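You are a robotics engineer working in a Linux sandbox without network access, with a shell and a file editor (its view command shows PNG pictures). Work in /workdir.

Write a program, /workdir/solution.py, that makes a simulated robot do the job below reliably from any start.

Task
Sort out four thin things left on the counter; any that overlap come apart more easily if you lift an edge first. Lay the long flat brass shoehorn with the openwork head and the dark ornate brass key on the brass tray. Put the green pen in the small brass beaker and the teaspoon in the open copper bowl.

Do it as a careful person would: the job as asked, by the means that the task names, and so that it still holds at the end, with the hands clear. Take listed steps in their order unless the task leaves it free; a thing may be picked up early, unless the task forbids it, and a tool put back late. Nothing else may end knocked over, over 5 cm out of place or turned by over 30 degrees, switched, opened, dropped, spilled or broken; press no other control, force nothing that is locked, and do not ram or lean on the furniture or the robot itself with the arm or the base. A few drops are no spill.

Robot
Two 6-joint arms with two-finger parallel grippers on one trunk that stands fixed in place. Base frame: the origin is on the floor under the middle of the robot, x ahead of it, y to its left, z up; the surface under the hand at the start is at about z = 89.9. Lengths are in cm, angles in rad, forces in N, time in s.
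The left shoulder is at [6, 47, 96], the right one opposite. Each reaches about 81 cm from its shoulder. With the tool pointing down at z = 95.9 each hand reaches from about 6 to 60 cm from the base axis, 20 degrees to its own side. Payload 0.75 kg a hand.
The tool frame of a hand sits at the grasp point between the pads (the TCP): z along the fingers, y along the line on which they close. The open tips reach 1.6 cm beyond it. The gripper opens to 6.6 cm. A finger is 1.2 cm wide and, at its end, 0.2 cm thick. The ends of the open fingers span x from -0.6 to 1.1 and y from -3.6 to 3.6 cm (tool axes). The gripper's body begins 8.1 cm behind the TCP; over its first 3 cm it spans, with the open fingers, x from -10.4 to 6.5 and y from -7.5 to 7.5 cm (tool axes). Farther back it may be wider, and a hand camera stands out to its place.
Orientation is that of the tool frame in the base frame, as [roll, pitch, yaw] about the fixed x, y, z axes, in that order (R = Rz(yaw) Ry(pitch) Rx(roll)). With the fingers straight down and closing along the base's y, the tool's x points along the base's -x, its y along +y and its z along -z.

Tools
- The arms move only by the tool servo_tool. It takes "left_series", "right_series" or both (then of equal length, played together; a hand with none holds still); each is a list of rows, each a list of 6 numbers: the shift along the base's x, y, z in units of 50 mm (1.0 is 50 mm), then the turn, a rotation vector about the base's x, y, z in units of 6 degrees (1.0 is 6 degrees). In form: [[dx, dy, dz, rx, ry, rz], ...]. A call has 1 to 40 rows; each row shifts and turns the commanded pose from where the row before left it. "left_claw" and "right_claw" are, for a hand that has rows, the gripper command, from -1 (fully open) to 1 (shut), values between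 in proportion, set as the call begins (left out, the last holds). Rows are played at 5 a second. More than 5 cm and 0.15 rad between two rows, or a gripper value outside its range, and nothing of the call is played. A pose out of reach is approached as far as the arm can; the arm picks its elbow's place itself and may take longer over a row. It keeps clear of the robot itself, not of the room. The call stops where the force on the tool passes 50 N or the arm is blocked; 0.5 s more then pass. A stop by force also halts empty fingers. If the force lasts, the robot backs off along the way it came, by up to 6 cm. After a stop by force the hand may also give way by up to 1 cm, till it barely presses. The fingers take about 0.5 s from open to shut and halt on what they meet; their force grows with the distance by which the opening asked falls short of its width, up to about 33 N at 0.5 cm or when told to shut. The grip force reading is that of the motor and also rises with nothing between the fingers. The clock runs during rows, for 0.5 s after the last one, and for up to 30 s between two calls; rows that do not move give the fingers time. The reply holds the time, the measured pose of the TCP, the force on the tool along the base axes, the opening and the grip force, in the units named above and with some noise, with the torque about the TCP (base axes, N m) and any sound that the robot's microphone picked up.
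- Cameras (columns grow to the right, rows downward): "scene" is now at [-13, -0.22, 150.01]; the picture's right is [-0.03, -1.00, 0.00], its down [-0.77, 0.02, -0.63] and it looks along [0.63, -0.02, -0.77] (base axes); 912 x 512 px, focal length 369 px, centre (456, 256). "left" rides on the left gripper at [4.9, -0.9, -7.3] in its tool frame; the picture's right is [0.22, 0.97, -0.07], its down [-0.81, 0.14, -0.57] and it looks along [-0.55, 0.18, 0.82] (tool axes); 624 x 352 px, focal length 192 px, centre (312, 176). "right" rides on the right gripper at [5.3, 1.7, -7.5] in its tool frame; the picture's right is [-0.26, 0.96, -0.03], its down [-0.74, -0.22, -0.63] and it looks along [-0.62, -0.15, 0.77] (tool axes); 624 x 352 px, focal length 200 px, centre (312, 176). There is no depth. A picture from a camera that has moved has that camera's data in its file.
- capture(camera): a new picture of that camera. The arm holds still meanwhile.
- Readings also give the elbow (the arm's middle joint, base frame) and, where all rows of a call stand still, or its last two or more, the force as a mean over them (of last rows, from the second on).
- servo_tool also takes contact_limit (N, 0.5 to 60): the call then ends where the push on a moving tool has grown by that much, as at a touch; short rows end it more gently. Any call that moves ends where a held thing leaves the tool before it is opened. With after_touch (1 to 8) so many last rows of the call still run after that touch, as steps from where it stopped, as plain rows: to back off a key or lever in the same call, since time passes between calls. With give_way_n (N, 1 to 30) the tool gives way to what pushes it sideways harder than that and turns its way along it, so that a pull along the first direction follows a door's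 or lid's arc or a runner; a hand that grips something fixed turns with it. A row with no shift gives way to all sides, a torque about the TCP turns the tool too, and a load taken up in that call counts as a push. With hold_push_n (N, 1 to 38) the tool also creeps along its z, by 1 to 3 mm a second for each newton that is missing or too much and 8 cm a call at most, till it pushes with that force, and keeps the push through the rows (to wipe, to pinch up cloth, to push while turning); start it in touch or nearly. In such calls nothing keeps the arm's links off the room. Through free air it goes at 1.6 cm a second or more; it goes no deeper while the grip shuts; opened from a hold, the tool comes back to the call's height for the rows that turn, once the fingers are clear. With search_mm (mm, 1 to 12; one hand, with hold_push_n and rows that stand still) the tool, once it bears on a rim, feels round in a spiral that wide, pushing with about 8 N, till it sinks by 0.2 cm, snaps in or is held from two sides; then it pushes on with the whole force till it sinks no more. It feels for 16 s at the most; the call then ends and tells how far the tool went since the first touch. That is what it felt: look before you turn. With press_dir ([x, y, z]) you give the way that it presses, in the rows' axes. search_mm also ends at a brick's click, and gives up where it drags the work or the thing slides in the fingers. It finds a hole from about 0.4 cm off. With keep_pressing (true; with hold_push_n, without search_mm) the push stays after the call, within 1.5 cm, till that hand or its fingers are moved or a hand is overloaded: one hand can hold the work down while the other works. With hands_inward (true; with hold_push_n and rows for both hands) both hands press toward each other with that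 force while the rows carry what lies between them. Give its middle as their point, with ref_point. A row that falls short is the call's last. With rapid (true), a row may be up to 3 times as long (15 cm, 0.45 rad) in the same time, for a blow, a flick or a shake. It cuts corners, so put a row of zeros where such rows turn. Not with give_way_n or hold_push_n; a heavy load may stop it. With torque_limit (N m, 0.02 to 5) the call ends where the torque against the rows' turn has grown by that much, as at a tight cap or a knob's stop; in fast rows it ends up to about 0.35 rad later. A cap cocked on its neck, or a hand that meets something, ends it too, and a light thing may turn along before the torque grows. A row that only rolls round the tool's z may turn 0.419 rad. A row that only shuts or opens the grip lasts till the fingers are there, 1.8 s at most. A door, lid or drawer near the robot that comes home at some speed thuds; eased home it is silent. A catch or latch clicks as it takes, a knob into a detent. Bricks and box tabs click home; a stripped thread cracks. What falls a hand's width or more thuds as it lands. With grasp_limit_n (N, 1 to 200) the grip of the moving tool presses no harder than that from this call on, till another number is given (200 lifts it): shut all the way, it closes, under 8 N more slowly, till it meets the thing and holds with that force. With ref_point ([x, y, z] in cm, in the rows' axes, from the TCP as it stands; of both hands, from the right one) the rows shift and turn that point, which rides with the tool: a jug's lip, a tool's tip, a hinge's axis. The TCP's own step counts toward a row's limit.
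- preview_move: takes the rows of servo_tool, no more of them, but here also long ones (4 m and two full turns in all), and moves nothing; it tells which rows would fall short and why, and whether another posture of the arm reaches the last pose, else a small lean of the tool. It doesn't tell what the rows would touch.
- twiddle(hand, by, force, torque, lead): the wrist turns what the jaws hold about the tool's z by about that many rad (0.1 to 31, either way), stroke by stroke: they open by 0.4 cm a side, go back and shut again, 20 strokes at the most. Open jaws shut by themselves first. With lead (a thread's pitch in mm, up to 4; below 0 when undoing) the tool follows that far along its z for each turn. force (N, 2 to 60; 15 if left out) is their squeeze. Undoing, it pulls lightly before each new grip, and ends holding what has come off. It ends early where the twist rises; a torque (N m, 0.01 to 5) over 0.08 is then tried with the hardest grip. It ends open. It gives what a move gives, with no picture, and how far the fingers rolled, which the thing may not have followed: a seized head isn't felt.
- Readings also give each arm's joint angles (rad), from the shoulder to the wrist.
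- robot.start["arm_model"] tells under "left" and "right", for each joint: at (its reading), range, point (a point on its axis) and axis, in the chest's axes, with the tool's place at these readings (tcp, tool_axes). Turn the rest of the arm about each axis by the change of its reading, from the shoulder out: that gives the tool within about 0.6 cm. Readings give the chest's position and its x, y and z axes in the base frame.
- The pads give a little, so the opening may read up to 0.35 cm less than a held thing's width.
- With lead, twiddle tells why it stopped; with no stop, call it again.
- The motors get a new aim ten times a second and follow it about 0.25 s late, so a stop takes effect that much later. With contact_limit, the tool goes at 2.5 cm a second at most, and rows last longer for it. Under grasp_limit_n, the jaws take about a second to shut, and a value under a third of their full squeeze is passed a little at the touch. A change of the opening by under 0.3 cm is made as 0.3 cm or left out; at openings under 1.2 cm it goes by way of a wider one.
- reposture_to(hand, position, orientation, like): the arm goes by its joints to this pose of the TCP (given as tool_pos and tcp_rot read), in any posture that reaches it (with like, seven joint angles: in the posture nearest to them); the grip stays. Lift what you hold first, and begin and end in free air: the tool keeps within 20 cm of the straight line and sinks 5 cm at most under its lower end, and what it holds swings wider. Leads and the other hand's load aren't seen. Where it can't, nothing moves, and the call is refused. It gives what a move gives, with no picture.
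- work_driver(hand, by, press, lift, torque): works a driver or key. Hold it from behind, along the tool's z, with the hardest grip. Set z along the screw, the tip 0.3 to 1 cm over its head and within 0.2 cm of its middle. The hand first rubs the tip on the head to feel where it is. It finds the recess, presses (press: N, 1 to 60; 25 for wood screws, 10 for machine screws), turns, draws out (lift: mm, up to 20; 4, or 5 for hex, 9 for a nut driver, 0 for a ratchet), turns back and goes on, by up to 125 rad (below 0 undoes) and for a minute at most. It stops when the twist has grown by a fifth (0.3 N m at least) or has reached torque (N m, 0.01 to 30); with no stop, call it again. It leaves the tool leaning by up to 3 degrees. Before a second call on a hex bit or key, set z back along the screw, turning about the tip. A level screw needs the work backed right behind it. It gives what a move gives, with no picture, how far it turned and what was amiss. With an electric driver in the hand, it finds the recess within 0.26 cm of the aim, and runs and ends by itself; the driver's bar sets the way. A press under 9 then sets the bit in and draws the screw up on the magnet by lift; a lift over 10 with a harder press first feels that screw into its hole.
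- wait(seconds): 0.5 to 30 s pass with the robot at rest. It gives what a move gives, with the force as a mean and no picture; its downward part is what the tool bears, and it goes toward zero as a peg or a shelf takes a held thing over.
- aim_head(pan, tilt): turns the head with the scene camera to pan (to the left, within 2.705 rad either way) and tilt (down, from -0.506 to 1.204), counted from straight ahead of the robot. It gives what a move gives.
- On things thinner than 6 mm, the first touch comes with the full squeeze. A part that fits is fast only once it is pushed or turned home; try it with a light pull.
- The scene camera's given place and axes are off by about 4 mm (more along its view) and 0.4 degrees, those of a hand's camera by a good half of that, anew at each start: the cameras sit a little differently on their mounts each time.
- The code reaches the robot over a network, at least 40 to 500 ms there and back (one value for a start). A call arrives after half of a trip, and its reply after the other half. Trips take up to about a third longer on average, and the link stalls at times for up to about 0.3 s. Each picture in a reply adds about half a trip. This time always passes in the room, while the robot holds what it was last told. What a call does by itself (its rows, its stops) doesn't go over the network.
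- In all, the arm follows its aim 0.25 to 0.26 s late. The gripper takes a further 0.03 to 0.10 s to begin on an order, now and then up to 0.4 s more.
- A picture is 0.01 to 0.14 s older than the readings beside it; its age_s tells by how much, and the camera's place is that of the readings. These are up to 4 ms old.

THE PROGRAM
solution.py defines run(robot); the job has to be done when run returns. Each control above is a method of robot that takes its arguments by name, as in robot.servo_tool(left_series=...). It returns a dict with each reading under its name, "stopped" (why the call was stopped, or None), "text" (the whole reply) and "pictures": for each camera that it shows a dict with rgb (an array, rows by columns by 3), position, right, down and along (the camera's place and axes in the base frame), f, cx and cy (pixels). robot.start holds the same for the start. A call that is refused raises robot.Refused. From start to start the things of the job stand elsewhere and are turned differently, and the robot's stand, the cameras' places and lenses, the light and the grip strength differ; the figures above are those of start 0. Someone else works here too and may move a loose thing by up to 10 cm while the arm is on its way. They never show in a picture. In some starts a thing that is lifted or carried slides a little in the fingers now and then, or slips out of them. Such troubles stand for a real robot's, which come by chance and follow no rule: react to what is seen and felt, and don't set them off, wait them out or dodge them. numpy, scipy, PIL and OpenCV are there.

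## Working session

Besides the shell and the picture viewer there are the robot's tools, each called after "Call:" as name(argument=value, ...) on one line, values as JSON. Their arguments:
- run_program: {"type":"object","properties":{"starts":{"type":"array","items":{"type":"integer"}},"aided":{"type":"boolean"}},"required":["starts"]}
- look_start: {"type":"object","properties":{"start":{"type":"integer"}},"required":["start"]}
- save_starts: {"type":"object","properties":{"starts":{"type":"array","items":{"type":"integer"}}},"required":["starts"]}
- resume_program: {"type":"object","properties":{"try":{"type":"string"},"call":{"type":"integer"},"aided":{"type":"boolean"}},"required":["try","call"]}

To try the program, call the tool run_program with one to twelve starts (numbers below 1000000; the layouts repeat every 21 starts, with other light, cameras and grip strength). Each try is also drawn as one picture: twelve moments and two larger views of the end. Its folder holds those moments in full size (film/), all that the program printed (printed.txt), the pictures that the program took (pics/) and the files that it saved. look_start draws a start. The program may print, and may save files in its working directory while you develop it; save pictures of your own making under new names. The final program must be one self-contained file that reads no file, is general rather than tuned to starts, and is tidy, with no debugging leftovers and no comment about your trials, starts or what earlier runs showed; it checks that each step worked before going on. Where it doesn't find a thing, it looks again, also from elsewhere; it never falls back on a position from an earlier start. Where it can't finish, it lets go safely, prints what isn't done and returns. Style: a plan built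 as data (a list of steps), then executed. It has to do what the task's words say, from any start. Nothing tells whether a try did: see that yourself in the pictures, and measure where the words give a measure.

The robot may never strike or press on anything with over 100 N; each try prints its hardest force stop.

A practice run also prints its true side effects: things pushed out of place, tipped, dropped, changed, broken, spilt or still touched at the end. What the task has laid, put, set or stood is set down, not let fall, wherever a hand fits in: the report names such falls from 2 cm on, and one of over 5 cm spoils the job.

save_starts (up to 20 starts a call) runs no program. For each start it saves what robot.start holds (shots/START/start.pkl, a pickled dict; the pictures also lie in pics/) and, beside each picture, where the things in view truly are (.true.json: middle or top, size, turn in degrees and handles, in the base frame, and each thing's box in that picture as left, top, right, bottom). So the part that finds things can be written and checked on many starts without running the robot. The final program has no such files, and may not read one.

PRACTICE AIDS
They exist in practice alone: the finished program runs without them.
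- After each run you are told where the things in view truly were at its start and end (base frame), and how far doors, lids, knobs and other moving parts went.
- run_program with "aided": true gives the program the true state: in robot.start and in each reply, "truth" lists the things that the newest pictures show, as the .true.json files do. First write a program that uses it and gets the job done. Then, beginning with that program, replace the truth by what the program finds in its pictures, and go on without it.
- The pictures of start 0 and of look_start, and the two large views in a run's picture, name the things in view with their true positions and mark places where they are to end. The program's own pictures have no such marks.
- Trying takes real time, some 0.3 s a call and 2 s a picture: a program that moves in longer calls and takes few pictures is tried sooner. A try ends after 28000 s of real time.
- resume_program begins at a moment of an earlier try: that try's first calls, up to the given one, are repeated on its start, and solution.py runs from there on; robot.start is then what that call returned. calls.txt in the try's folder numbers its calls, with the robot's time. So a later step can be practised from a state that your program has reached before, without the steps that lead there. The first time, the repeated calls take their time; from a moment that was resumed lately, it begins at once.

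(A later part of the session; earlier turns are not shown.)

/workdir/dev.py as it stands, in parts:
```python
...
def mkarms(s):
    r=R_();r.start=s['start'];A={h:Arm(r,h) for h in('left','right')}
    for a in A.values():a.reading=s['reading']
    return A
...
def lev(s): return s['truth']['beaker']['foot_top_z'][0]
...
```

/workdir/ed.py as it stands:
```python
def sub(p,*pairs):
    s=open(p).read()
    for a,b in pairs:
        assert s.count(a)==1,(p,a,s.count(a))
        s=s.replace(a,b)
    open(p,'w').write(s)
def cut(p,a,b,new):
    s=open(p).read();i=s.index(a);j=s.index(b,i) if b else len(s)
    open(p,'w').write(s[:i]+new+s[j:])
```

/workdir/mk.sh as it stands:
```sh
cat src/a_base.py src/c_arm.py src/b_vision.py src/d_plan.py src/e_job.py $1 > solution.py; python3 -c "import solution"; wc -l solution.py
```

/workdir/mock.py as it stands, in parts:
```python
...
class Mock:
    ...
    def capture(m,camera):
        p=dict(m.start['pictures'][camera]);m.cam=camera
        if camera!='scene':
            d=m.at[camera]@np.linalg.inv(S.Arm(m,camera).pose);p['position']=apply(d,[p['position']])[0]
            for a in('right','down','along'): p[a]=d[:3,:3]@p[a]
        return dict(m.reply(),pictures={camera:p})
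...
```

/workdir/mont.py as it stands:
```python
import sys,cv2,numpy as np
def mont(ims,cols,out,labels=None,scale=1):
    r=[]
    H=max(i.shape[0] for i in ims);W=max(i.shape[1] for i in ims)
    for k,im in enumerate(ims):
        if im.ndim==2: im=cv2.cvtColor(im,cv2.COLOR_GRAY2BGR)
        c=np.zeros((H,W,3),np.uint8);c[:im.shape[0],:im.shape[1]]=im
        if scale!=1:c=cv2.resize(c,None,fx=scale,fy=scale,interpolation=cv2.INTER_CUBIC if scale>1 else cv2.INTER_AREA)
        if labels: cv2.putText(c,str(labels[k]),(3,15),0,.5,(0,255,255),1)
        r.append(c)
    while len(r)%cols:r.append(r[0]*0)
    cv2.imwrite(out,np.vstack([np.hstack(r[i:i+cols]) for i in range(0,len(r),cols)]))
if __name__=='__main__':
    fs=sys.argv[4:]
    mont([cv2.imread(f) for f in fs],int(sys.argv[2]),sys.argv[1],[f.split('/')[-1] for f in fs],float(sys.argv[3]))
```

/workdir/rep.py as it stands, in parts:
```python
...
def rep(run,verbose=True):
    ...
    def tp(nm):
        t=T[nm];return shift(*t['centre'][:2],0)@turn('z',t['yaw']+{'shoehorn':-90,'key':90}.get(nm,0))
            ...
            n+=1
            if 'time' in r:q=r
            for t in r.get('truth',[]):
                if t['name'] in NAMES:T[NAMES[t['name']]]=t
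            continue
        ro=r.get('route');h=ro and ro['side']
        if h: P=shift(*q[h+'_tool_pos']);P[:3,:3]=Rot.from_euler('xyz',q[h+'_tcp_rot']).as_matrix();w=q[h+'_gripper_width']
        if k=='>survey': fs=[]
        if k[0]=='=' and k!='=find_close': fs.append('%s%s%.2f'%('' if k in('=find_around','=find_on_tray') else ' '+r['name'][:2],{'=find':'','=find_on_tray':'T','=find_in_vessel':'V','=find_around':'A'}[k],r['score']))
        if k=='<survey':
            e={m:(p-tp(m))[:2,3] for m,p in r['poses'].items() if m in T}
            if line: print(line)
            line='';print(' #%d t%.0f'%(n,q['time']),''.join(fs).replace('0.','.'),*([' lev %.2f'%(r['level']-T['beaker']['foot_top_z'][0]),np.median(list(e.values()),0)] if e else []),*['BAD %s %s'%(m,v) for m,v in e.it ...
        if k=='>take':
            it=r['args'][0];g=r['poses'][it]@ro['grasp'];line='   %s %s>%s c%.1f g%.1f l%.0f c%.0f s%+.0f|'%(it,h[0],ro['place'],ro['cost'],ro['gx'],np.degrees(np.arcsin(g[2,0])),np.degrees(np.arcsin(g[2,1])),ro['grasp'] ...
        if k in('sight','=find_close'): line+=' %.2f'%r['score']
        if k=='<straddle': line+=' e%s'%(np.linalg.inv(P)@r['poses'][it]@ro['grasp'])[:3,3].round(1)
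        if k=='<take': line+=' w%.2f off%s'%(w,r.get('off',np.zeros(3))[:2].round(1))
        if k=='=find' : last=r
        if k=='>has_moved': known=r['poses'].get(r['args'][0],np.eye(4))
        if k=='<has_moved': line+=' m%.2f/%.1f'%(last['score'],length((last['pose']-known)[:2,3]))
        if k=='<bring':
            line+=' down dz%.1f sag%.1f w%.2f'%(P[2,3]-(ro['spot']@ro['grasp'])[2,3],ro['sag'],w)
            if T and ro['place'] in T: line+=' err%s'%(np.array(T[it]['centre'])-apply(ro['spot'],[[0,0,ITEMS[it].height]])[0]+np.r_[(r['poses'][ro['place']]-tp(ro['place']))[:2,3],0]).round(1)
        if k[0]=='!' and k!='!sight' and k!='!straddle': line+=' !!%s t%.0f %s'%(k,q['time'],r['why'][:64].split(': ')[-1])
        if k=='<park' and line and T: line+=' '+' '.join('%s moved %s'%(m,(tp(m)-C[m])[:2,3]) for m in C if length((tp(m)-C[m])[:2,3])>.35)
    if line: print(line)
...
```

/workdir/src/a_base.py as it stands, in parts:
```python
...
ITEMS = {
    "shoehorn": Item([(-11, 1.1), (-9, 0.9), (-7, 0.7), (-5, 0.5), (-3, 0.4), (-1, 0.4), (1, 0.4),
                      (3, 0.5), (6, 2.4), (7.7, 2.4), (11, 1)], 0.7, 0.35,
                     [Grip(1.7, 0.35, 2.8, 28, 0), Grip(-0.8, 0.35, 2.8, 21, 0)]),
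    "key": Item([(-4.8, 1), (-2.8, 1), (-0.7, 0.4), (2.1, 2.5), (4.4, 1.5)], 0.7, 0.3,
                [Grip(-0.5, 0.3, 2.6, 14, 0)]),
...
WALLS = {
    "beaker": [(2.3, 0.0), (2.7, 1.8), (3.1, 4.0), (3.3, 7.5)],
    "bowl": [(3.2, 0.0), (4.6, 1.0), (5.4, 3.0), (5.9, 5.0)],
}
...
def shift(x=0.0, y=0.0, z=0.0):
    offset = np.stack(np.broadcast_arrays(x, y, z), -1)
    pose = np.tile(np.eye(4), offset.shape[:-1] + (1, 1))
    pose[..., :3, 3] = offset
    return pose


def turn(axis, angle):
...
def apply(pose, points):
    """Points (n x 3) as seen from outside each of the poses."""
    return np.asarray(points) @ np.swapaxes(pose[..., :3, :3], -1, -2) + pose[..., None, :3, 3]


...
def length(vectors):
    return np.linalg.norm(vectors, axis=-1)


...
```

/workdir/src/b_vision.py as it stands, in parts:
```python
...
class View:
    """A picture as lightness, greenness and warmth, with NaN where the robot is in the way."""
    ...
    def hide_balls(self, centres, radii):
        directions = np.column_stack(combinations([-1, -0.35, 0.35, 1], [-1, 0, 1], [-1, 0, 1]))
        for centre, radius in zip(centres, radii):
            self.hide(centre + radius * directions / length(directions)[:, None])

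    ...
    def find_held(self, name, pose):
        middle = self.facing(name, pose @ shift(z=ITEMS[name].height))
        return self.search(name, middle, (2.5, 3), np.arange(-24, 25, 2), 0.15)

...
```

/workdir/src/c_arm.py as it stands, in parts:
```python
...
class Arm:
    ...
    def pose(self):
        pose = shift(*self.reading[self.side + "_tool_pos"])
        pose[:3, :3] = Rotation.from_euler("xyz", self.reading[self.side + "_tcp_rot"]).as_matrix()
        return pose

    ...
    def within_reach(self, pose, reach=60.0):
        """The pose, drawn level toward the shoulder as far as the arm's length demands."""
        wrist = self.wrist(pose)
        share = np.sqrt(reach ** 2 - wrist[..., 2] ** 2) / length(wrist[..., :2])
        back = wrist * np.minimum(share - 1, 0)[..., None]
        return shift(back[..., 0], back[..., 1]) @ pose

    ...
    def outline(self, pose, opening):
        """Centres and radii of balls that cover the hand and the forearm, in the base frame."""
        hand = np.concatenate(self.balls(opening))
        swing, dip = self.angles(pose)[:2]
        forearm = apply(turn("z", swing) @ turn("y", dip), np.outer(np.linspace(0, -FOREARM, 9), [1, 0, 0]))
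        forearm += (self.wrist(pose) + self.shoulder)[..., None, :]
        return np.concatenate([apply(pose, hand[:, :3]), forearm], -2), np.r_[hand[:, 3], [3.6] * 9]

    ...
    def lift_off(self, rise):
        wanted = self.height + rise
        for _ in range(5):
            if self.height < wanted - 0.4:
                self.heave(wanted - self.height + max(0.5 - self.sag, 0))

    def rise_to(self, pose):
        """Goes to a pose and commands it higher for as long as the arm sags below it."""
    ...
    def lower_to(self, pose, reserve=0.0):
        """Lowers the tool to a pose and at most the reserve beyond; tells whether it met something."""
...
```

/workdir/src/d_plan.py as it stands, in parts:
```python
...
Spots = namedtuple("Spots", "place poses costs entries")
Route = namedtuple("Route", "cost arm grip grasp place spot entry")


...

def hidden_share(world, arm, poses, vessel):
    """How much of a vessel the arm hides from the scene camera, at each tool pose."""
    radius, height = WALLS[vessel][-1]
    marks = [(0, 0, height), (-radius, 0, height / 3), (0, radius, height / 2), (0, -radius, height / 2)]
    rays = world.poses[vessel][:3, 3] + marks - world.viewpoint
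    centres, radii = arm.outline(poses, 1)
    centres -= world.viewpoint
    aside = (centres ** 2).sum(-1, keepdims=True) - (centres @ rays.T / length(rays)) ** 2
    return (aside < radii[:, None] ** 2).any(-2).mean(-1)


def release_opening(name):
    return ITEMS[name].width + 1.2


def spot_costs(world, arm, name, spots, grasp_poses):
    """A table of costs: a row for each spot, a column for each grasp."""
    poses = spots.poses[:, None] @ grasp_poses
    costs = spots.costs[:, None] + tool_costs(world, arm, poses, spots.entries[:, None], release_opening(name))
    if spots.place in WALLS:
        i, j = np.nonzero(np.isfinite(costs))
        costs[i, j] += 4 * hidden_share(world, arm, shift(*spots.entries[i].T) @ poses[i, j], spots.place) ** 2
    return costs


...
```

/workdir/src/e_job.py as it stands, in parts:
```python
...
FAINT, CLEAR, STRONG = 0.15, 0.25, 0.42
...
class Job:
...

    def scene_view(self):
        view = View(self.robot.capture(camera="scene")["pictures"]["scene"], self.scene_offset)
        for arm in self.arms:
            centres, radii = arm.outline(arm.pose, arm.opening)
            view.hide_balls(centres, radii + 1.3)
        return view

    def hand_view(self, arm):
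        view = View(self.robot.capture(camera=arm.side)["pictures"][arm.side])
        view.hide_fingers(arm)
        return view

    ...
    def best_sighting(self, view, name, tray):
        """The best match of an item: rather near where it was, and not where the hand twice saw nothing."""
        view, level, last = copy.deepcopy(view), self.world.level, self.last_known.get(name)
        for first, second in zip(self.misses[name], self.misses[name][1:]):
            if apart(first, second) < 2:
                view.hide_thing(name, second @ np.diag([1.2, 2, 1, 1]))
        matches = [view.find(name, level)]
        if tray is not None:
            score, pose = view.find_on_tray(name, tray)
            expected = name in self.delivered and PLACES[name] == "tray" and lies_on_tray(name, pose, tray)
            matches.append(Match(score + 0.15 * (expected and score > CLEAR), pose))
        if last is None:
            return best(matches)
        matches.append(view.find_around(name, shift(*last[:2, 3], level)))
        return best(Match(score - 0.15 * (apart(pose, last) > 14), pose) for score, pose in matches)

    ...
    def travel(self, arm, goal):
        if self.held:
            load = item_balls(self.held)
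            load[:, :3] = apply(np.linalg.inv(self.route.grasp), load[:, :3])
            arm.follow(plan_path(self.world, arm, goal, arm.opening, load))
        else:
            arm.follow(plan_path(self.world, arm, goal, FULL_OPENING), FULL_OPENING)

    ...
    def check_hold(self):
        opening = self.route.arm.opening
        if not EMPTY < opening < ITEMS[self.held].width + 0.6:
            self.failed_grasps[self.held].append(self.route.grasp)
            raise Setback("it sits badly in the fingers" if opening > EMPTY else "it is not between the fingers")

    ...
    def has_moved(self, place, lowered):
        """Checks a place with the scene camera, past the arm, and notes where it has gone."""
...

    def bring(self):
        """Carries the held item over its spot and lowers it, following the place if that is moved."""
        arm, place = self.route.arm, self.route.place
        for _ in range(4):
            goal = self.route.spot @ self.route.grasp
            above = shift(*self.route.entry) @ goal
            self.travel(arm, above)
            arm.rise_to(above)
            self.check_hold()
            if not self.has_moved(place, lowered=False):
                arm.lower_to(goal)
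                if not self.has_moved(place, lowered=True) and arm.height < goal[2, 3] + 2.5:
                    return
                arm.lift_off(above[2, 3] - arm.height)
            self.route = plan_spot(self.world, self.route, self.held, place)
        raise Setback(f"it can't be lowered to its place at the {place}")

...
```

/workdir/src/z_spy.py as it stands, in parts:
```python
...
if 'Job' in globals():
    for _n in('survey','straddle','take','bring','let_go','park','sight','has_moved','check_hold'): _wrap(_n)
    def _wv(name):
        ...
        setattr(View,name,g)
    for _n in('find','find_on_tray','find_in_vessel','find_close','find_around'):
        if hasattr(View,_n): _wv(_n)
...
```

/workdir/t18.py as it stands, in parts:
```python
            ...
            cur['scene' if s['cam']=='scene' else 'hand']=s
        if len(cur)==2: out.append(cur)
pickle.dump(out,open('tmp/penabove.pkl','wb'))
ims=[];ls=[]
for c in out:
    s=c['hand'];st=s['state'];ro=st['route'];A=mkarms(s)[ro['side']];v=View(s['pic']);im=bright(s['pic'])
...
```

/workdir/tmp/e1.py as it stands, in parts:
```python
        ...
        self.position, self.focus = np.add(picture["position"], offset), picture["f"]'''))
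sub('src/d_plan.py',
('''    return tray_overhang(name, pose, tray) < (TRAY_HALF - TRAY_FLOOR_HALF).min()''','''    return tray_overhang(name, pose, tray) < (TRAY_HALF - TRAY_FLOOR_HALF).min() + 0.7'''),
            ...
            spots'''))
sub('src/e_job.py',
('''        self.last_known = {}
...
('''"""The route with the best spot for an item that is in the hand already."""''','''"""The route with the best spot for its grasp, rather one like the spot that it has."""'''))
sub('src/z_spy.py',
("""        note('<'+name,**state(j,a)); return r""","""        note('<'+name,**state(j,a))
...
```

View /workdir/tmp/z.png

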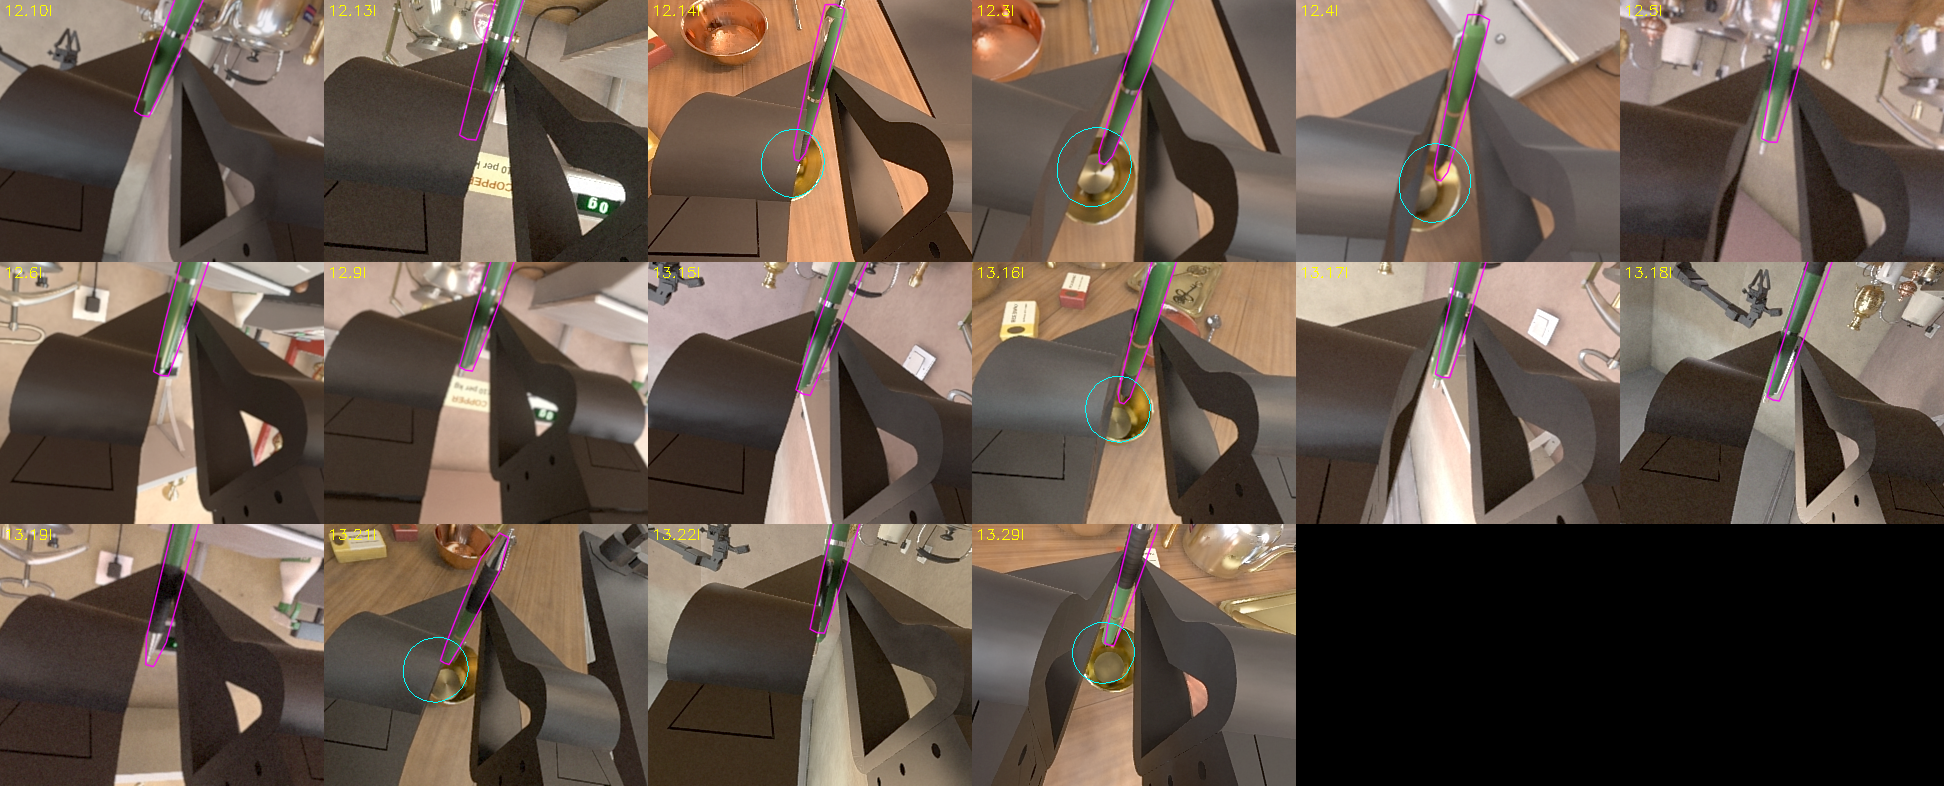

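```bash
cd /workdir && sed -i "s/if len(cur)==2: out.append(cur)/if 'scene' in cur: out.append(cur)/; s/^for c in out:/for c in [c for c in out if 'hand' in c]:/" t18.py && python3 t18.py 9 10 12 13 && cat > t19.py <<'EOF'
from dev import *
out=pickle.load(open('tmp/penabove.pkl','rb'))
for c in out:
    s=c['scene'];st=s['state'];ro=st['route'];As=mkarms(s);A=As[ro['side']];pose=A.pose@np.linalg.inv(ro['grasp']);t=s['truth']['pen']
    line=''
    for mg in (1.3,0.5,0,-9):
        v=View(s['pic'],st.get('off',0))
        if mg>-5:
            for b in As.values(): cc,r=b.outline(b.pose,b.opening);v.hide_balls(cc,r+mg)
        m=v.find_held('pen',pose)
        ray=pose[:3,3]-v.position;R=turn('z',-np.degrees(np.arctan2(ray[1],ray[0])))[:3,:3]
        e=R@((m.pose-pose)@[-5*np.sign(ro['gx']),0,.5,1])[:3]
        line+=' | %.2f %4.1f %4.1f'%(m.score,*e[1:])
    c0=apply(pose,[[0,0,.5]])[0];tr=t['centre']-np.r_[s['truth']['beaker']['centre'][:2],lev(s)]+st['poses']['beaker'][:3,3]-c0
    print('%6s g%+.0f hand %4.0f true %4.1f %4.1f %4.1f'%(s['run'],ro['gx'],np.degrees(np.arctan2(*(R@A.pose[:3,2])[1::-1])),*(R@tr)),line)
EOF
python3 t19.py
```

```text
   9.1 g-3 hand -104 true -0.2 -0.2  0.2  | 0.22 -0.1 -0.2 | 0.31 -0.0 -0.2 | 0.39 -0.0 -0.4 | 0.42 -0.2 -0.2
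   9.2 g-3 hand -103 true -1.3 -1.0 -0.9  | 0.41 -0.1 -2.5 | 0.42 -0.1 -2.5 | 0.47 -0.1 -2.5 | 0.47 -0.1 -2.5
 10.11 g-3 hand  -40 true -0.1 -0.5 -0.1  | 0.25 -0.5 -0.3 | 0.30 -0.5 -0.4 | 0.31 -0.6 -0.5 | 0.25 -0.5 -0.5
 10.12 g-3 hand   26 true -0.1  0.4 -1.2  | 0.04 -0.5 -1.8 | 0.10  0.1 -1.7 | 0.12 -0.5 -1.5 | 0.11 -0.2 -1.2
  10.5 g-3 hand  -41 true  0.2  0.4 -0.8  | 0.27  0.5 -1.1 | 0.31  0.5 -1.1 | 0.32  0.5 -1.1 | 0.25  0.5 -1.1
  10.7 g-3 hand  -95 true -1.1 -1.1 -0.1  | 0.43 -1.0 -0.7 | 0.50 -0.9 -0.7 | 0.51 -0.9 -0.7 | 0.53 -0.9 -0.7
  10.8 g+3 hand  -24 true  1.6  0.9 -1.0  | 0.11  1.2  0.0 | 0.15  1.2 -0.1 | 0.15  1.2  0.5 | 0.07  1.2  0.2
  10.9 g-3 hand  -49 true  0.3 -1.3  0.4  | 0.29 -0.8  0.5 | 0.39 -0.8  0.5 | 0.42 -0.8  0.6 | 0.40 -0.8  0.5
 12.10 g-3 hand -112 true -0.1 -0.2 -0.0  | 0.19  0.3 -0.6 | 0.28  0.4 -0.8 | 0.35  0.4 -0.8 | 0.42  0.4 -0.8
 12.13 g-3 hand  -20 true  1.1 -0.2  0.1  | 0.11  0.1 -0.2 | 0.18  0.0 -0.3 | 0.23  0.0 -0.3 | 0.21 -0.0 -0.2
 12.14 g-3 hand -124 true -0.4 -0.4 -0.5  | 0.29  0.2 -0.8 | 0.43  0.4 -1.5 | 0.44  0.4 -1.5 | 0.49  0.3 -1.4
  12.3 g-3 hand -124 true -1.1 -1.3 -1.0  | 0.33 -0.6 -1.8 | 0.40 -0.6 -1.9 | 0.40 -0.6 -1.9 | 0.40 -0.6 -1.9
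  12.4 g-3 hand   36 true  0.5  0.0  0.5  | 0.05  0.6 -2.4 | 0.09 -1.7  0.7 | 0.10 -1.6  0.7 | -0.04 -0.4  0.5
  12.5 g-3 hand  -56 true -0.5 -0.9 -1.0  | 0.42 -0.6 -1.5 | 0.48 -0.6 -1.5 | 0.51 -0.7 -1.2 | 0.52 -0.6 -1.5
  12.6 g-3 hand   13 true -0.2  0.2 -0.8  | 0.08 -2.5 -1.7 | 0.09 -2.4 -1.7 | 0.09 -3.0 -0.4 | 0.01 -4.1  0.3
  12.9 g-3 hand  -16 true  0.1 -0.3 -0.1  | 0.13 -0.2 -1.9 | 0.16 -0.2 -1.7 | 0.21  0.1 -0.2 | 0.25  0.1 -0.6
 13.15 g-3 hand  -95 true  0.0 -0.4  0.0  | 0.29 -0.5 -0.4 | 0.37 -0.5 -0.4 | 0.44 -0.1 -0.0 | 0.48 -0.5 -0.4
 13.16 g-3 hand  -86 true  0.2  0.3  0.9  | 0.20  0.2  0.1 | 0.28  0.2  0.2 | 0.33  0.2  0.1 | 0.39  0.2  0.2
 13.17 g-3 hand  -81 true  1.8  1.4  1.0  | 0.12  1.9  1.8 | 0.22  1.4  1.3 | 0.28  1.4  1.2 | 0.38  1.4  1.1
 13.18 g-3 hand -115 true  1.3  0.9  2.0  | 0.14  1.3  2.7 | 0.19  1.1  2.0 | 0.28  1.4  2.4 | 0.48  1.3  2.7
 13.19 g+3 hand    1 true  0.0 -0.9  0.5  | 0.01  3.4 -0.8 | 0.03 -1.1  0.1 | 0.08 -0.9  0.3 | 0.11 -1.0  0.2
 13.21 g+3 hand -106 true  1.2  0.2  0.8  | 0.22 -0.0  1.1 | 0.25 -0.0  1.3 | 0.29 -0.0  1.3 | 0.29 -0.0  1.1
 13.22 g-3 hand -106 true -0.5 -1.0 -0.1  | 0.33 -2.2 -0.4 | 0.43 -2.2 -0.3 | 0.49 -2.3 -0.3 | 0.56 -2.3 -0.2
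 13.29 g+3 hand  -20 true  0.9  0.2 -1.0  | 0.07 -0.4  2.9 | 0.15  1.0 -0.4 | 0.15  1.0 -0.5 | 0.08  1.0 -0.5
```

```bash
cd /workdir && python3 t15.py 0 v > tmp/before.txt; cat > tmp/e.py <<'EOF'
from ed import *
cut('src/d_plan.py','def hidden_share(','def release_opening','''def hidden_share(world, arm, poses, vessel):
    """How much the arm hides from the scene camera, at each tool pose: of a vessel, and of the space over it."""
    radius, height = WALLS[vessel][-1]
    marks = [(0, 0, height), (-radius, 0, height / 3), (0, radius, height / 2), (0, -radius, height / 2),
             (0, -1.5, height + 3), (0, 1.5, height + 3), (0, -1.5, height + 7), (0, 1.5, height + 7)]
    rays = world.poses[vessel][:3, 3] + marks - world.viewpoint
    centres, radii = arm.outline(poses, 1)
    centres -= world.viewpoint
    aside = (centres ** 2).sum(-1, keepdims=True) - (centres @ rays.T / length(rays)) ** 2
    hidden = (aside < radii[:, None] ** 2).any(-2)
    return hidden[:, :4].mean(-1), hidden[:, 4:].mean(-1)


''')
sub('src/d_plan.py',('''        costs[i, j] += 4 * hidden_share(world, arm, shift(*spots.entries[i].T) @ poses[i, j], spots.place) ** 2
''','''        vessel, over = hidden_share(world, arm, shift(*spots.entries[i].T) @ poses[i, j], spots.place)
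        costs[i, j] += 4 * vessel ** 2 + 3 * over * (spots.place == "beaker")
'''))
sub('src/e_job.py',('''    def scene_view(self):
        view = View(self.robot.capture(camera="scene")["pictures"]["scene"], self.scene_offset)
''','''    def picture(self, camera):
        return self.robot.capture(camera=camera)["pictures"][camera]

    def scene_view(self):
        view = View(self.picture("scene"), self.scene_offset)
'''),('''View(self.robot.capture(camera=arm.side)["pictures"][arm.side])''','View(self.picture(arm.side))'),
('(expected and score > CLEAR)','(expected and score > FAINT)'),
('''    def bring(self):
        """Carries the held item over its spot and lowers it, following the place if that is moved."""
        arm, place = self.route.arm, self.route.place
        for _ in range(4):
            goal = self.route.spot @ self.route.grasp
            above = shift(*self.route.entry) @ goal
            self.travel(arm, above)
            arm.rise_to(above)
            self.check_hold()
            if not self.has_moved(place, lowered=False):
                arm.lower_to(goal)
                if not self.has_moved(place, lowered=True) and arm.height < goal[2, 3] + 2.5:
                    return
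                arm.lift_off(above[2, 3] - arm.height)
''','''    def line_up(self):
        """Steers the held item's lower end over its spot by the scene camera, and notes where it hangs."""
        arm, name = self.route.arm, self.held
        end = [-5 * np.sign(self.route.grip.x), 0, ITEMS[name].height, 1]
        for _ in range(3):
            view, pose = View(self.picture("scene"), self.scene_offset), arm.pose @ np.linalg.inv(self.route.grasp)
            match = view.find_held(name, pose)
            error, ray = ((match.pose - pose) @ end)[:3], pose[:3, 3] - view.position
            error -= ray * (error @ ray) / (ray @ ray)
            if match.score < FAINT or length(error) < 0.5:
                return
            self.route = self.route._replace(grasp=np.linalg.inv(shift(*error) @ pose) @ arm.pose)
            arm.rise_to(arm.within_reach(self.route.above))

    def bring(self):
        """Carries the held item over its spot and lowers it, following the place if that is moved."""
        arm, place = self.route.arm, self.route.place
        for _ in range(4):
            self.travel(arm, self.route.above)
            arm.rise_to(self.route.above)
            if place == "beaker":
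                self.line_up()
            self.check_hold()
            if not self.has_moved(place, lowered=False):
                arm.lower_to(self.route.goal)
                if not self.has_moved(place, lowered=True) and arm.height < self.route.goal[2, 3] + 2.5:
                    return
                arm.lift_off(self.route.above[2, 3] - arm.height)
'''))
sub('src/d_plan.py',('''Route = namedtuple("Route", "cost arm grip grasp place spot entry")
''','''

class Route(namedtuple("Route", "cost arm grip grasp place spot entry")):
    """How an item is taken (the grasp is the tool's pose in the item's frame) and where it is set down."""

    @property
    def goal(self):
        return self.spot @ self.grasp

    @property
    def above(self):
        return shift(*self.entry) @ self.goal
'''))
sub('src/z_spy.py',("'find_close','find_around')","'find_close','find_around','find_held')"),("'has_moved','check_hold')","'has_moved','check_hold','line_up')"))
sub('rep.py',("if k[0]=='=' and k!='=find_close'","if k[0]=='=' and k not in('=find_close','=find_held')"),
("        if k=='=find' : last=r\n","""        if k=='=find' : last=r
        if k=='=find_held': line+=' H%.2f'%r['score']
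        if k in('>line_up','<line_up') and T: line+=' pen%s'%(np.array(T['pen']['centre'])-apply(shift(z=0)@P@np.linalg.inv(ro['grasp']),[[0,0,.5]])[0]+np.r_[(r['poses']['beaker']-tp('beaker'))[:2,3],0]).round(1)
"""))
EOF
PYTHONPATH=. python3 tmp/e.py && python3 t15.py 0 v > tmp/after.txt; paste <(cut -d'|' -f1,4 tmp/before.txt) <(cut -d'|' -f4 tmp/after.txt); python3 mock.py 22 3,slide,move
```

```text
 0 | l>be 2.8 g+3 l-14 c +0 s+1 t85 	 l>be 2.8 g+3 l-14 c +0 s+1 t85 
 1 | l>be 1.8 g-3 l +7 c +0 s+1 t85 	 l>be 1.8 g-3 l +7 c +0 s+1 t85 
 2 | l>be 1.7 g-3 l +7 c +0 s+1 t85 	 l>be 1.7 g-3 l +7 c +0 s+1 t85 
 3 | l>be 1.5 g-3 l +7 c +0 s+1 t85 	 l>be 1.5 g-3 l +7 c +0 s+1 t85 
 4 | l>be 1.7 g-3 l-14 c +0 s-1 t85 	 l>be 1.7 g-3 l-14 c +0 s-1 t85 
 5 | l>be 1.8 g-3 l +7 c +0 s+1 t85 	 l>be 1.8 g-3 l +7 c +0 s+1 t85 
 6 | l>be 1.6 g-3 l +7 c +0 s+1 t85 	 l>be 1.6 g-3 l +7 c +0 s+1 t85 
 7 | l>be 1.7 g-3 l +7 c +0 s+1 t85 	 l>be 1.7 g-3 l +7 c +0 s+1 t85 
 8 | l>be 3.4 g+3 l-14 c +0 s+1 t85 	 l>be 4.0 g+3 l-14 c +0 s+1 t85 
 9 | l>be 1.8 g-3 l+14 c +0 s+1 t85 	 l>be 1.9 g-3 l+14 c +0 s+1 t85 
10 | l>be 1.5 g-3 l +7 c +0 s+1 t85 	 l>be 1.5 g-3 l +7 c +0 s+1 t85 
11 | l>be 1.8 g-3 l +7 c +0 s+1 t85 	 l>be 1.8 g-3 l +7 c +0 s+1 t85 
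12 | l>be 1.7 g-3 l-14 c +0 s-1 t85 	 l>be 1.7 g-3 l-14 c +0 s-1 t85 
13 | l>be 1.7 g-3 l -0 c +0 s+1 t85 	 l>be 1.7 g-3 l -0 c +0 s+1 t85 
14 | l>be 1.5 g-3 l +7 c +0 s+1 t85 	 l>be 1.5 g-3 l +7 c +0 s+1 t85 
15 | l>be 1.8 g-3 l +7 c +0 s+1 t85 	 l>be 1.8 g-3 l +7 c +0 s+1 t85 
16 | l>be 1.8 g-3 l-14 c +0 s-1 t85 	 l>be 1.8 g-3 l-14 c +0 s-1 t85 
17 | l>be 1.9 g-3 l+14 c +0 s+1 t85 	 l>be 1.9 g-3 l+14 c +0 s+1 t85 
18 | l>be 1.6 g-3 l -0 c +0 s+1 t85 	 l>be 1.6 g-3 l -0 c +0 s+1 t85 
19 | l>be 3.5 g+3 l+21 c +0 s-1 t85 	 l>be 3.5 g+3 l+21 c +0 s-1 t85 
== start 22 []
Done: shoehorn to the tray
Done: key to the tray
Done: pen to the beaker
Done: teaspoon to the bowl
  calls 171 inside {'pen': 'beaker', 'teaspoon': 'bowl'} [0.4, 0.0] 3s
== start 3 ['slide', 'move']
  [move tray]
  [move tray]
  [move shoehorn]
  [move pen]
  [move teaspoon]
  [move shoehorn]
  [move tray]
Done: shoehorn to the tray
Done: key to the tray
Done: pen to the beaker
Done: teaspoon to the bowl
  calls 203 inside {'pen': 'beaker', 'teaspoon': 'bowl'} [1.7, -3.0] 4s
```

```bash
cd /workdir && sh mk.sh src/z_spy.py
```

```text
1140 solution.py
```

Call:
run_program(starts=[22,18,25,40], aided=true)

```text
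start 22: the program ran to its end; ended at 322 s after 189 calls; force stops 0; side effects: none; picture: runs/014_start22/film.png
truly, at the start (base frame, cm): brass big key middle [49.1, -23.4, 89.7], turned -83.0 degrees; tarnished brass tray middle [67.7, -24.6, 90.2], turned -85.0 degrees; teaspoon middle [54.2, -9.2, 90.2], turned -83.0 degrees; copper weighing bowl middle [64.8, 2.1, 92.0], turned 83.0 degrees; brass shoehorn middle [48.2, -11.1, 89.7], turned -3.0 degrees; pen middle [34.4, 16.5, 90.0], turned -87.0 degrees; brass beaker middle [58.8, 22.2, 93.2], turned 84.0 degrees
truly, at the end (base frame, cm): brass big key middle [63.7, -20.5, 90.0], turned -7.0 degrees; tarnished brass tray middle [67.7, -24.6, 90.2], turned -85.0 degrees; teaspoon middle [62.8, -0.1, 93.1], turned 44.0 degrees; copper weighing bowl middle [64.1, 1.4, 92.0], turned 82.0 degrees; brass shoehorn middle [66.7, -24.3, 90.6], turned 150.0 degrees; pen middle [60.2, 20.5, 96.6], turned 110.0 degrees; brass beaker middle [58.8, 22.2, 93.2], turned 84.0 degrees; coin middle [51.3, 64.0, 89.6], turned -83.0 degrees; gift card middle [31.7, 75.2, 89.5], turned -3.0 degrees; coin middle [55.2, 65.0, 89.6], turned -83.0 degrees; card reader cancel key middle [52.7, 72.3, 91.9], slid to -0.0 (shut 0.0, open 0.2)
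truly, parts that move: card reader five key slides from 0 (shut) to 2 (open) mm: -0 at the start, -0 to -0 on the way, -0 at the end; card reader cancel key slides from 0 (shut) to 2 (open) mm: -0 at the start, -0 to -0 on the way, -0 at the end; shop scale tare button slides from 0 (shut) to 2 (open) mm: -0 at the start, -0 to -0 on the way, -0 at the end; left stock cupboard door turns from 0 (shut) to 108 (open) degrees: 0 at the start, 0 to 0 on the way, 0 at the end; card reader enter key slides from 0 (shut) to 2 (open) mm: -0 at the start, -0 to -0 on the way, -0 at the end; right stock cupboard door turns from 0 (shut) to 108 (open) degrees: 0 at the start, 0 to 0 on the way, 0 at the end; counter kettle bail turns from 0 (shut) to 70 (open) degrees: 0 at the start, 0 to 0 on the way, 0 at the end; left hot plate heat dial turns from 210 (shut) to 0 (open) degrees: 210 at the start, 210 to 210 on the way, 210 at the end
Done: shoehorn to the tray
Done: key to the tray
Done: pen to the beaker
Done: teaspoon to the bowl

start 18: the program ran to its end; ended at 367 s after 196 calls; force stops 0; side effects: none; picture: runs/014_start18/film.png
truly, at the start (base frame, cm): brass big key middle [46.3, -26.2, 91.2], turned -84.0 degrees; tarnished brass tray middle [65.1, -26.2, 91.7], turned -84.0 degrees; teaspoon middle [51.5, -12.1, 91.7], turned -84.0 degrees; copper weighing bowl middle [61.7, -3.4, 93.5], turned 150.0 degrees; brass shoehorn middle [45.4, -14.0, 91.2], turned -4.0 degrees; pen middle [38.1, 6.6, 91.5], turned 30.0 degrees; brass beaker middle [51.2, 11.0, 94.7], turned -93.0 degrees; coin middle [49.4, 61.1, 91.1], turned -84.0 degrees; gift card middle [30.0, 72.5, 91.0], turned -4.0 degrees; coin middle [53.3, 62.1, 91.1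], turned -84.0 degrees; card reader middle [58.5, 69.7, 93.6], turned -76.0 degrees
truly, at the end (base frame, cm): brass big key middle [62.8, -31.1, 91.5], turned -163.0 degrees; tarnished brass tray middle [65.1, -26.2, 91.7], turned -84.0 degrees; teaspoon middle [63.2, -2.0, 94.6], turned -151.0 degrees; copper weighing bowl middle [61.7, -3.4, 93.5], turned 150.0 degrees; brass shoehorn middle [65.9, -26.6, 92.0], turned -144.0 degrees; pen middle [52.9, 12.5, 97.9], turned -138.0 degrees; brass beaker middle [51.2, 11.1, 94.7], turned -93.0 degrees; coin middle [49.4, 61.1, 91.1], turned -84.0 degrees; gift card middle [30.0, 72.5, 91.0], turned -4.0 degrees; card reader enter key middle [51.8, 66.2, 93.4], slid to -0.0 (shut 0.0, open 0.2); coin middle [53.3, 62.1, 91.1], turned -84.0 degrees; card reader cancel key middle [50.9, 69.4, 93.4], slid to -0.0 (shut 0.0, open 0.2); card reader middle [58.5, 69.7, 93.6], turned -76.0 degrees; guarantee card middle [69.0, -43.4, 91.1], turned 6.0 degrees
truly, parts that move: card reader enter key slides from 0 (shut) to 2 (open) mm: -0 at the start, -0 to -0 on the way, -0 at the end; card reader cancel key slides from 0 (shut) to 2 (open) mm: -0 at the start, -0 to -0 on the way, -0 at the end; right stock cupboard door turns from 0 (shut) to 108 (open) degrees: 0 at the start, 0 to 0 on the way, 0 at the end; counter kettle bail turns from 0 (shut) to 70 (open) degrees: -0 at the start, -0 to -0 on the way, -0 at the end; left hot plate heat dial turns from 210 (shut) to 0 (open) degrees: 210 at the start, 210 to 210 on the way, 210 at the end; card reader five key slides from 0 (shut) to 2 (open) mm: -0 at the start, -0 to -0 on the way, -0 at the end; shop scale tare button slides from 0 (shut) to 2 (open) mm: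 -0 at the start, -0 to -0 on the way, -0 at the end; counter pressure cooker yoke turns from 0 (shut) to 70 (open) degrees: 0 at the start, 0 to 0 on the way, 0 at the end
The pen: it is not where it was seen
Done: shoehorn to the tray
Done: key to the tray
Done: pen to the beaker
Done: teaspoon to the bowl

start 25: the program ran to its end; ended at 459 s after 235 calls; force stops 0; side effects: none; picture: runs/014_start25/film.png
truly, at the start (base frame, cm): brass big key middle [42.9, -20.0, 90.5], turned -89.0 degrees; tarnished brass tray middle [61.6, -21.5, 91.0], turned -89.0 degrees; teaspoon middle [49.3, -6.3, 91.0], turned -89.0 degrees; copper weighing bowl middle [59.2, 4.2, 92.7], turned 7.0 degrees; brass shoehorn middle [43.1, -7.7, 90.5], turned -9.0 degrees; pen middle [28.9, 0.7, 90.7], turned -83.0 degrees; brass beaker middle [54.0, 28.2, 94.0], turned 165.0 degrees
truly, at the end (base frame, cm): brass big key middle [58.4, -17.1, 90.8], turned -16.0 degrees; tarnished brass tray middle [61.7, -21.3, 91.0], turned -88.0 degrees; teaspoon middle [59.4, 5.3, 93.9], turned -115.0 degrees; copper weighing bowl middle [58.7, 3.5, 92.7], turned 7.0 degrees; brass shoehorn middle [61.9, -20.8, 91.1], turned -28.0 degrees; pen middle [54.8, 26.3, 97.5], turned -83.0 degrees; brass beaker middle [54.1, 28.2, 94.0], turned 165.0 degrees; coin middle [53.5, 66.8, 90.4], turned -89.0 degrees; gift card middle [35.2, 79.9, 90.3], turned -9.0 degrees; coin middle [57.5, 67.4, 90.4], turned -89.0 degrees; guarantee card middle [64.0, -39.0, 90.4], turned 1.0 degrees; card reader cancel key middle [55.8, 75.0, 92.7], slid to -0.0 (shut 0.0, open 0.2); mug middle [66.5, -60.4, 95.0], turned 111.0 degrees
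truly, parts that move: card reader cancel key slides from 0 (shut) to 2 (open) mm: -0 at the start, -0 to -0 on the way, -0 at the end; shop scale tare button slides from 0 (shut) to 2 (open) mm: -0 at the start, -0 to -0 on the way, -0 at the end; left stock cupboard door turns from 0 (shut) to 108 (open) degrees: 0 at the start, 0 to 0 on the way, 0 at the end; counter kettle bail turns from 0 (shut) to 70 (open) degrees: 0 at the start, 0 to 0 on the way, 0 at the end; right stock cupboard door turns from 0 (shut) to 108 (open) degrees: 0 at the start, 0 to 0 on the way, 0 at the end; left hot plate heat dial turns from 210 (shut) to 0 (open) degrees: 210 at the start, 210 to 210 on the way, 210 at the end; card reader enter key slides from 0 (shut) to 2 (open) mm: -0 at the start, -0 to -0 on the way, -0 at the end; card reader five key slides from 0 (shut) to 2 (open) mm: -0 at the start, -0 to -0 on the way, -0 at the end
The pen: it sits badly in the fingers
The pen: it sits badly in the fingers
Done: shoehorn to the tray
Done: key to the tray
Done: pen to the beaker
Done: teaspoon to the bowl

start 40: the program ran to its end; ended at 326 s after 220 calls; force stops 0; side effects: none; picture: runs/014_start40/film.png
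truly, at the start (base frame, cm): brass big key middle [51.7, -30.6, 90.7], turned -84.0 degrees; tarnished brass tray middle [69.5, -29.3, 91.2], turned -92.0 degrees; teaspoon middle [57.0, -16.5, 91.2], turned -84.0 degrees; copper weighing bowl middle [66.2, -7.4, 92.9], turned -157.0 degrees; brass shoehorn middle [50.9, -18.3, 90.7], turned -4.0 degrees; pen middle [45.5, 3.8, 90.9], turned 68.0 degrees; brass beaker middle [62.8, 18.0, 94.2], turned 34.0 degrees; gift card middle [35.5, 68.2, 90.5], turned -4.0 degrees; coin middle [54.9, 56.7, 90.6], turned -84.0 degrees; card reader enter key middle [57.3, 61.9, 92.9], slid to -0.0 (shut 0.0, open 0.2); card reader cancel key middle [56.5, 65.1, 92.9], slid to -0.0 (shut 0.0, open 0.2); coin middle [58.8, 57.7, 90.6], turned -84.0 degrees; card reader five key middle [60.0, 64.3, 93.5], slid to -0.0 (shut 0.0, open 0.2)
truly, at the end (base frame, cm): brass big key middle [66.3, -25.1, 91.0], turned -20.0 degrees; tarnished brass tray middle [69.5, -29.3, 91.2], turned -92.0 degrees; teaspoon middle [67.4, -5.5, 94.1], turned -147.0 degrees; copper weighing bowl middle [66.2, -7.4, 92.9], turned -157.0 degrees; brass shoehorn middle [69.9, -29.2, 91.3], turned -32.0 degrees; pen middle [63.9, 16.2, 97.6], turned -56.0 degrees; brass beaker middle [62.8, 18.0, 94.2], turned 34.0 degrees; gift card middle [35.5, 68.2, 90.5], turned -4.0 degrees; coin middle [54.9, 56.7, 90.6], turned -84.0 degrees; card reader enter key middle [57.3, 61.9, 92.9], slid to -0.0 (shut 0.0, open 0.2); card reader cancel key middle [56.5, 65.1, 92.9], slid to -0.0 (shut 0.0, open 0.2); coin middle [58.8, 57.7, 90.6], turned -84.0 degrees; card reader five key middle [60.0, 64.3, 93.5], slid to -0.0 (shut 0.0, open 0.2); card reader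 middle [64.0, 65.3, 93.1], turned -76.0 degrees
truly, parts that move: card reader enter key slides from 0 (shut) to 2 (open) mm: -0 at the start, -0 to -0 on the way, -0 at the end; card reader cancel key slides from 0 (shut) to 2 (open) mm: -0 at the start, -0 to -0 on the way, -0 at the end; card reader five key slides from 0 (shut) to 2 (open) mm: -0 at the start, -0 to -0 on the way, -0 at the end; right stock cupboard door turns from 0 (shut) to 108 (open) degrees: 0 at the start, 0 to 0 on the way, 0 at the end; left hot plate heat dial turns from 210 (shut) to 0 (open) degrees: 210 at the start, 210 to 210 on the way, 210 at the end; counter kettle bail turns from 0 (shut) to 70 (open) degrees: 0 at the start, 0 to 0 on the way, 0 at the end; shop scale tare button slides from 0 (shut) to 2 (open) mm: -0 at the start, -0 to -0 on the way, -0 at the end; left stock cupboard door turns from 0 (shut) to 108 (open) degrees: 0 at the start, 0 to 0 on the way, 0 at the end
The key: it is not where it was seen
The key: stopped in row 4 (right hand): the held thing left the tool; the commanded pose is now the measured one
Done: shoehorn to the tray
Done: key to the tray
Done: pen to the beaker
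Done: teaspoon to the bowl
```

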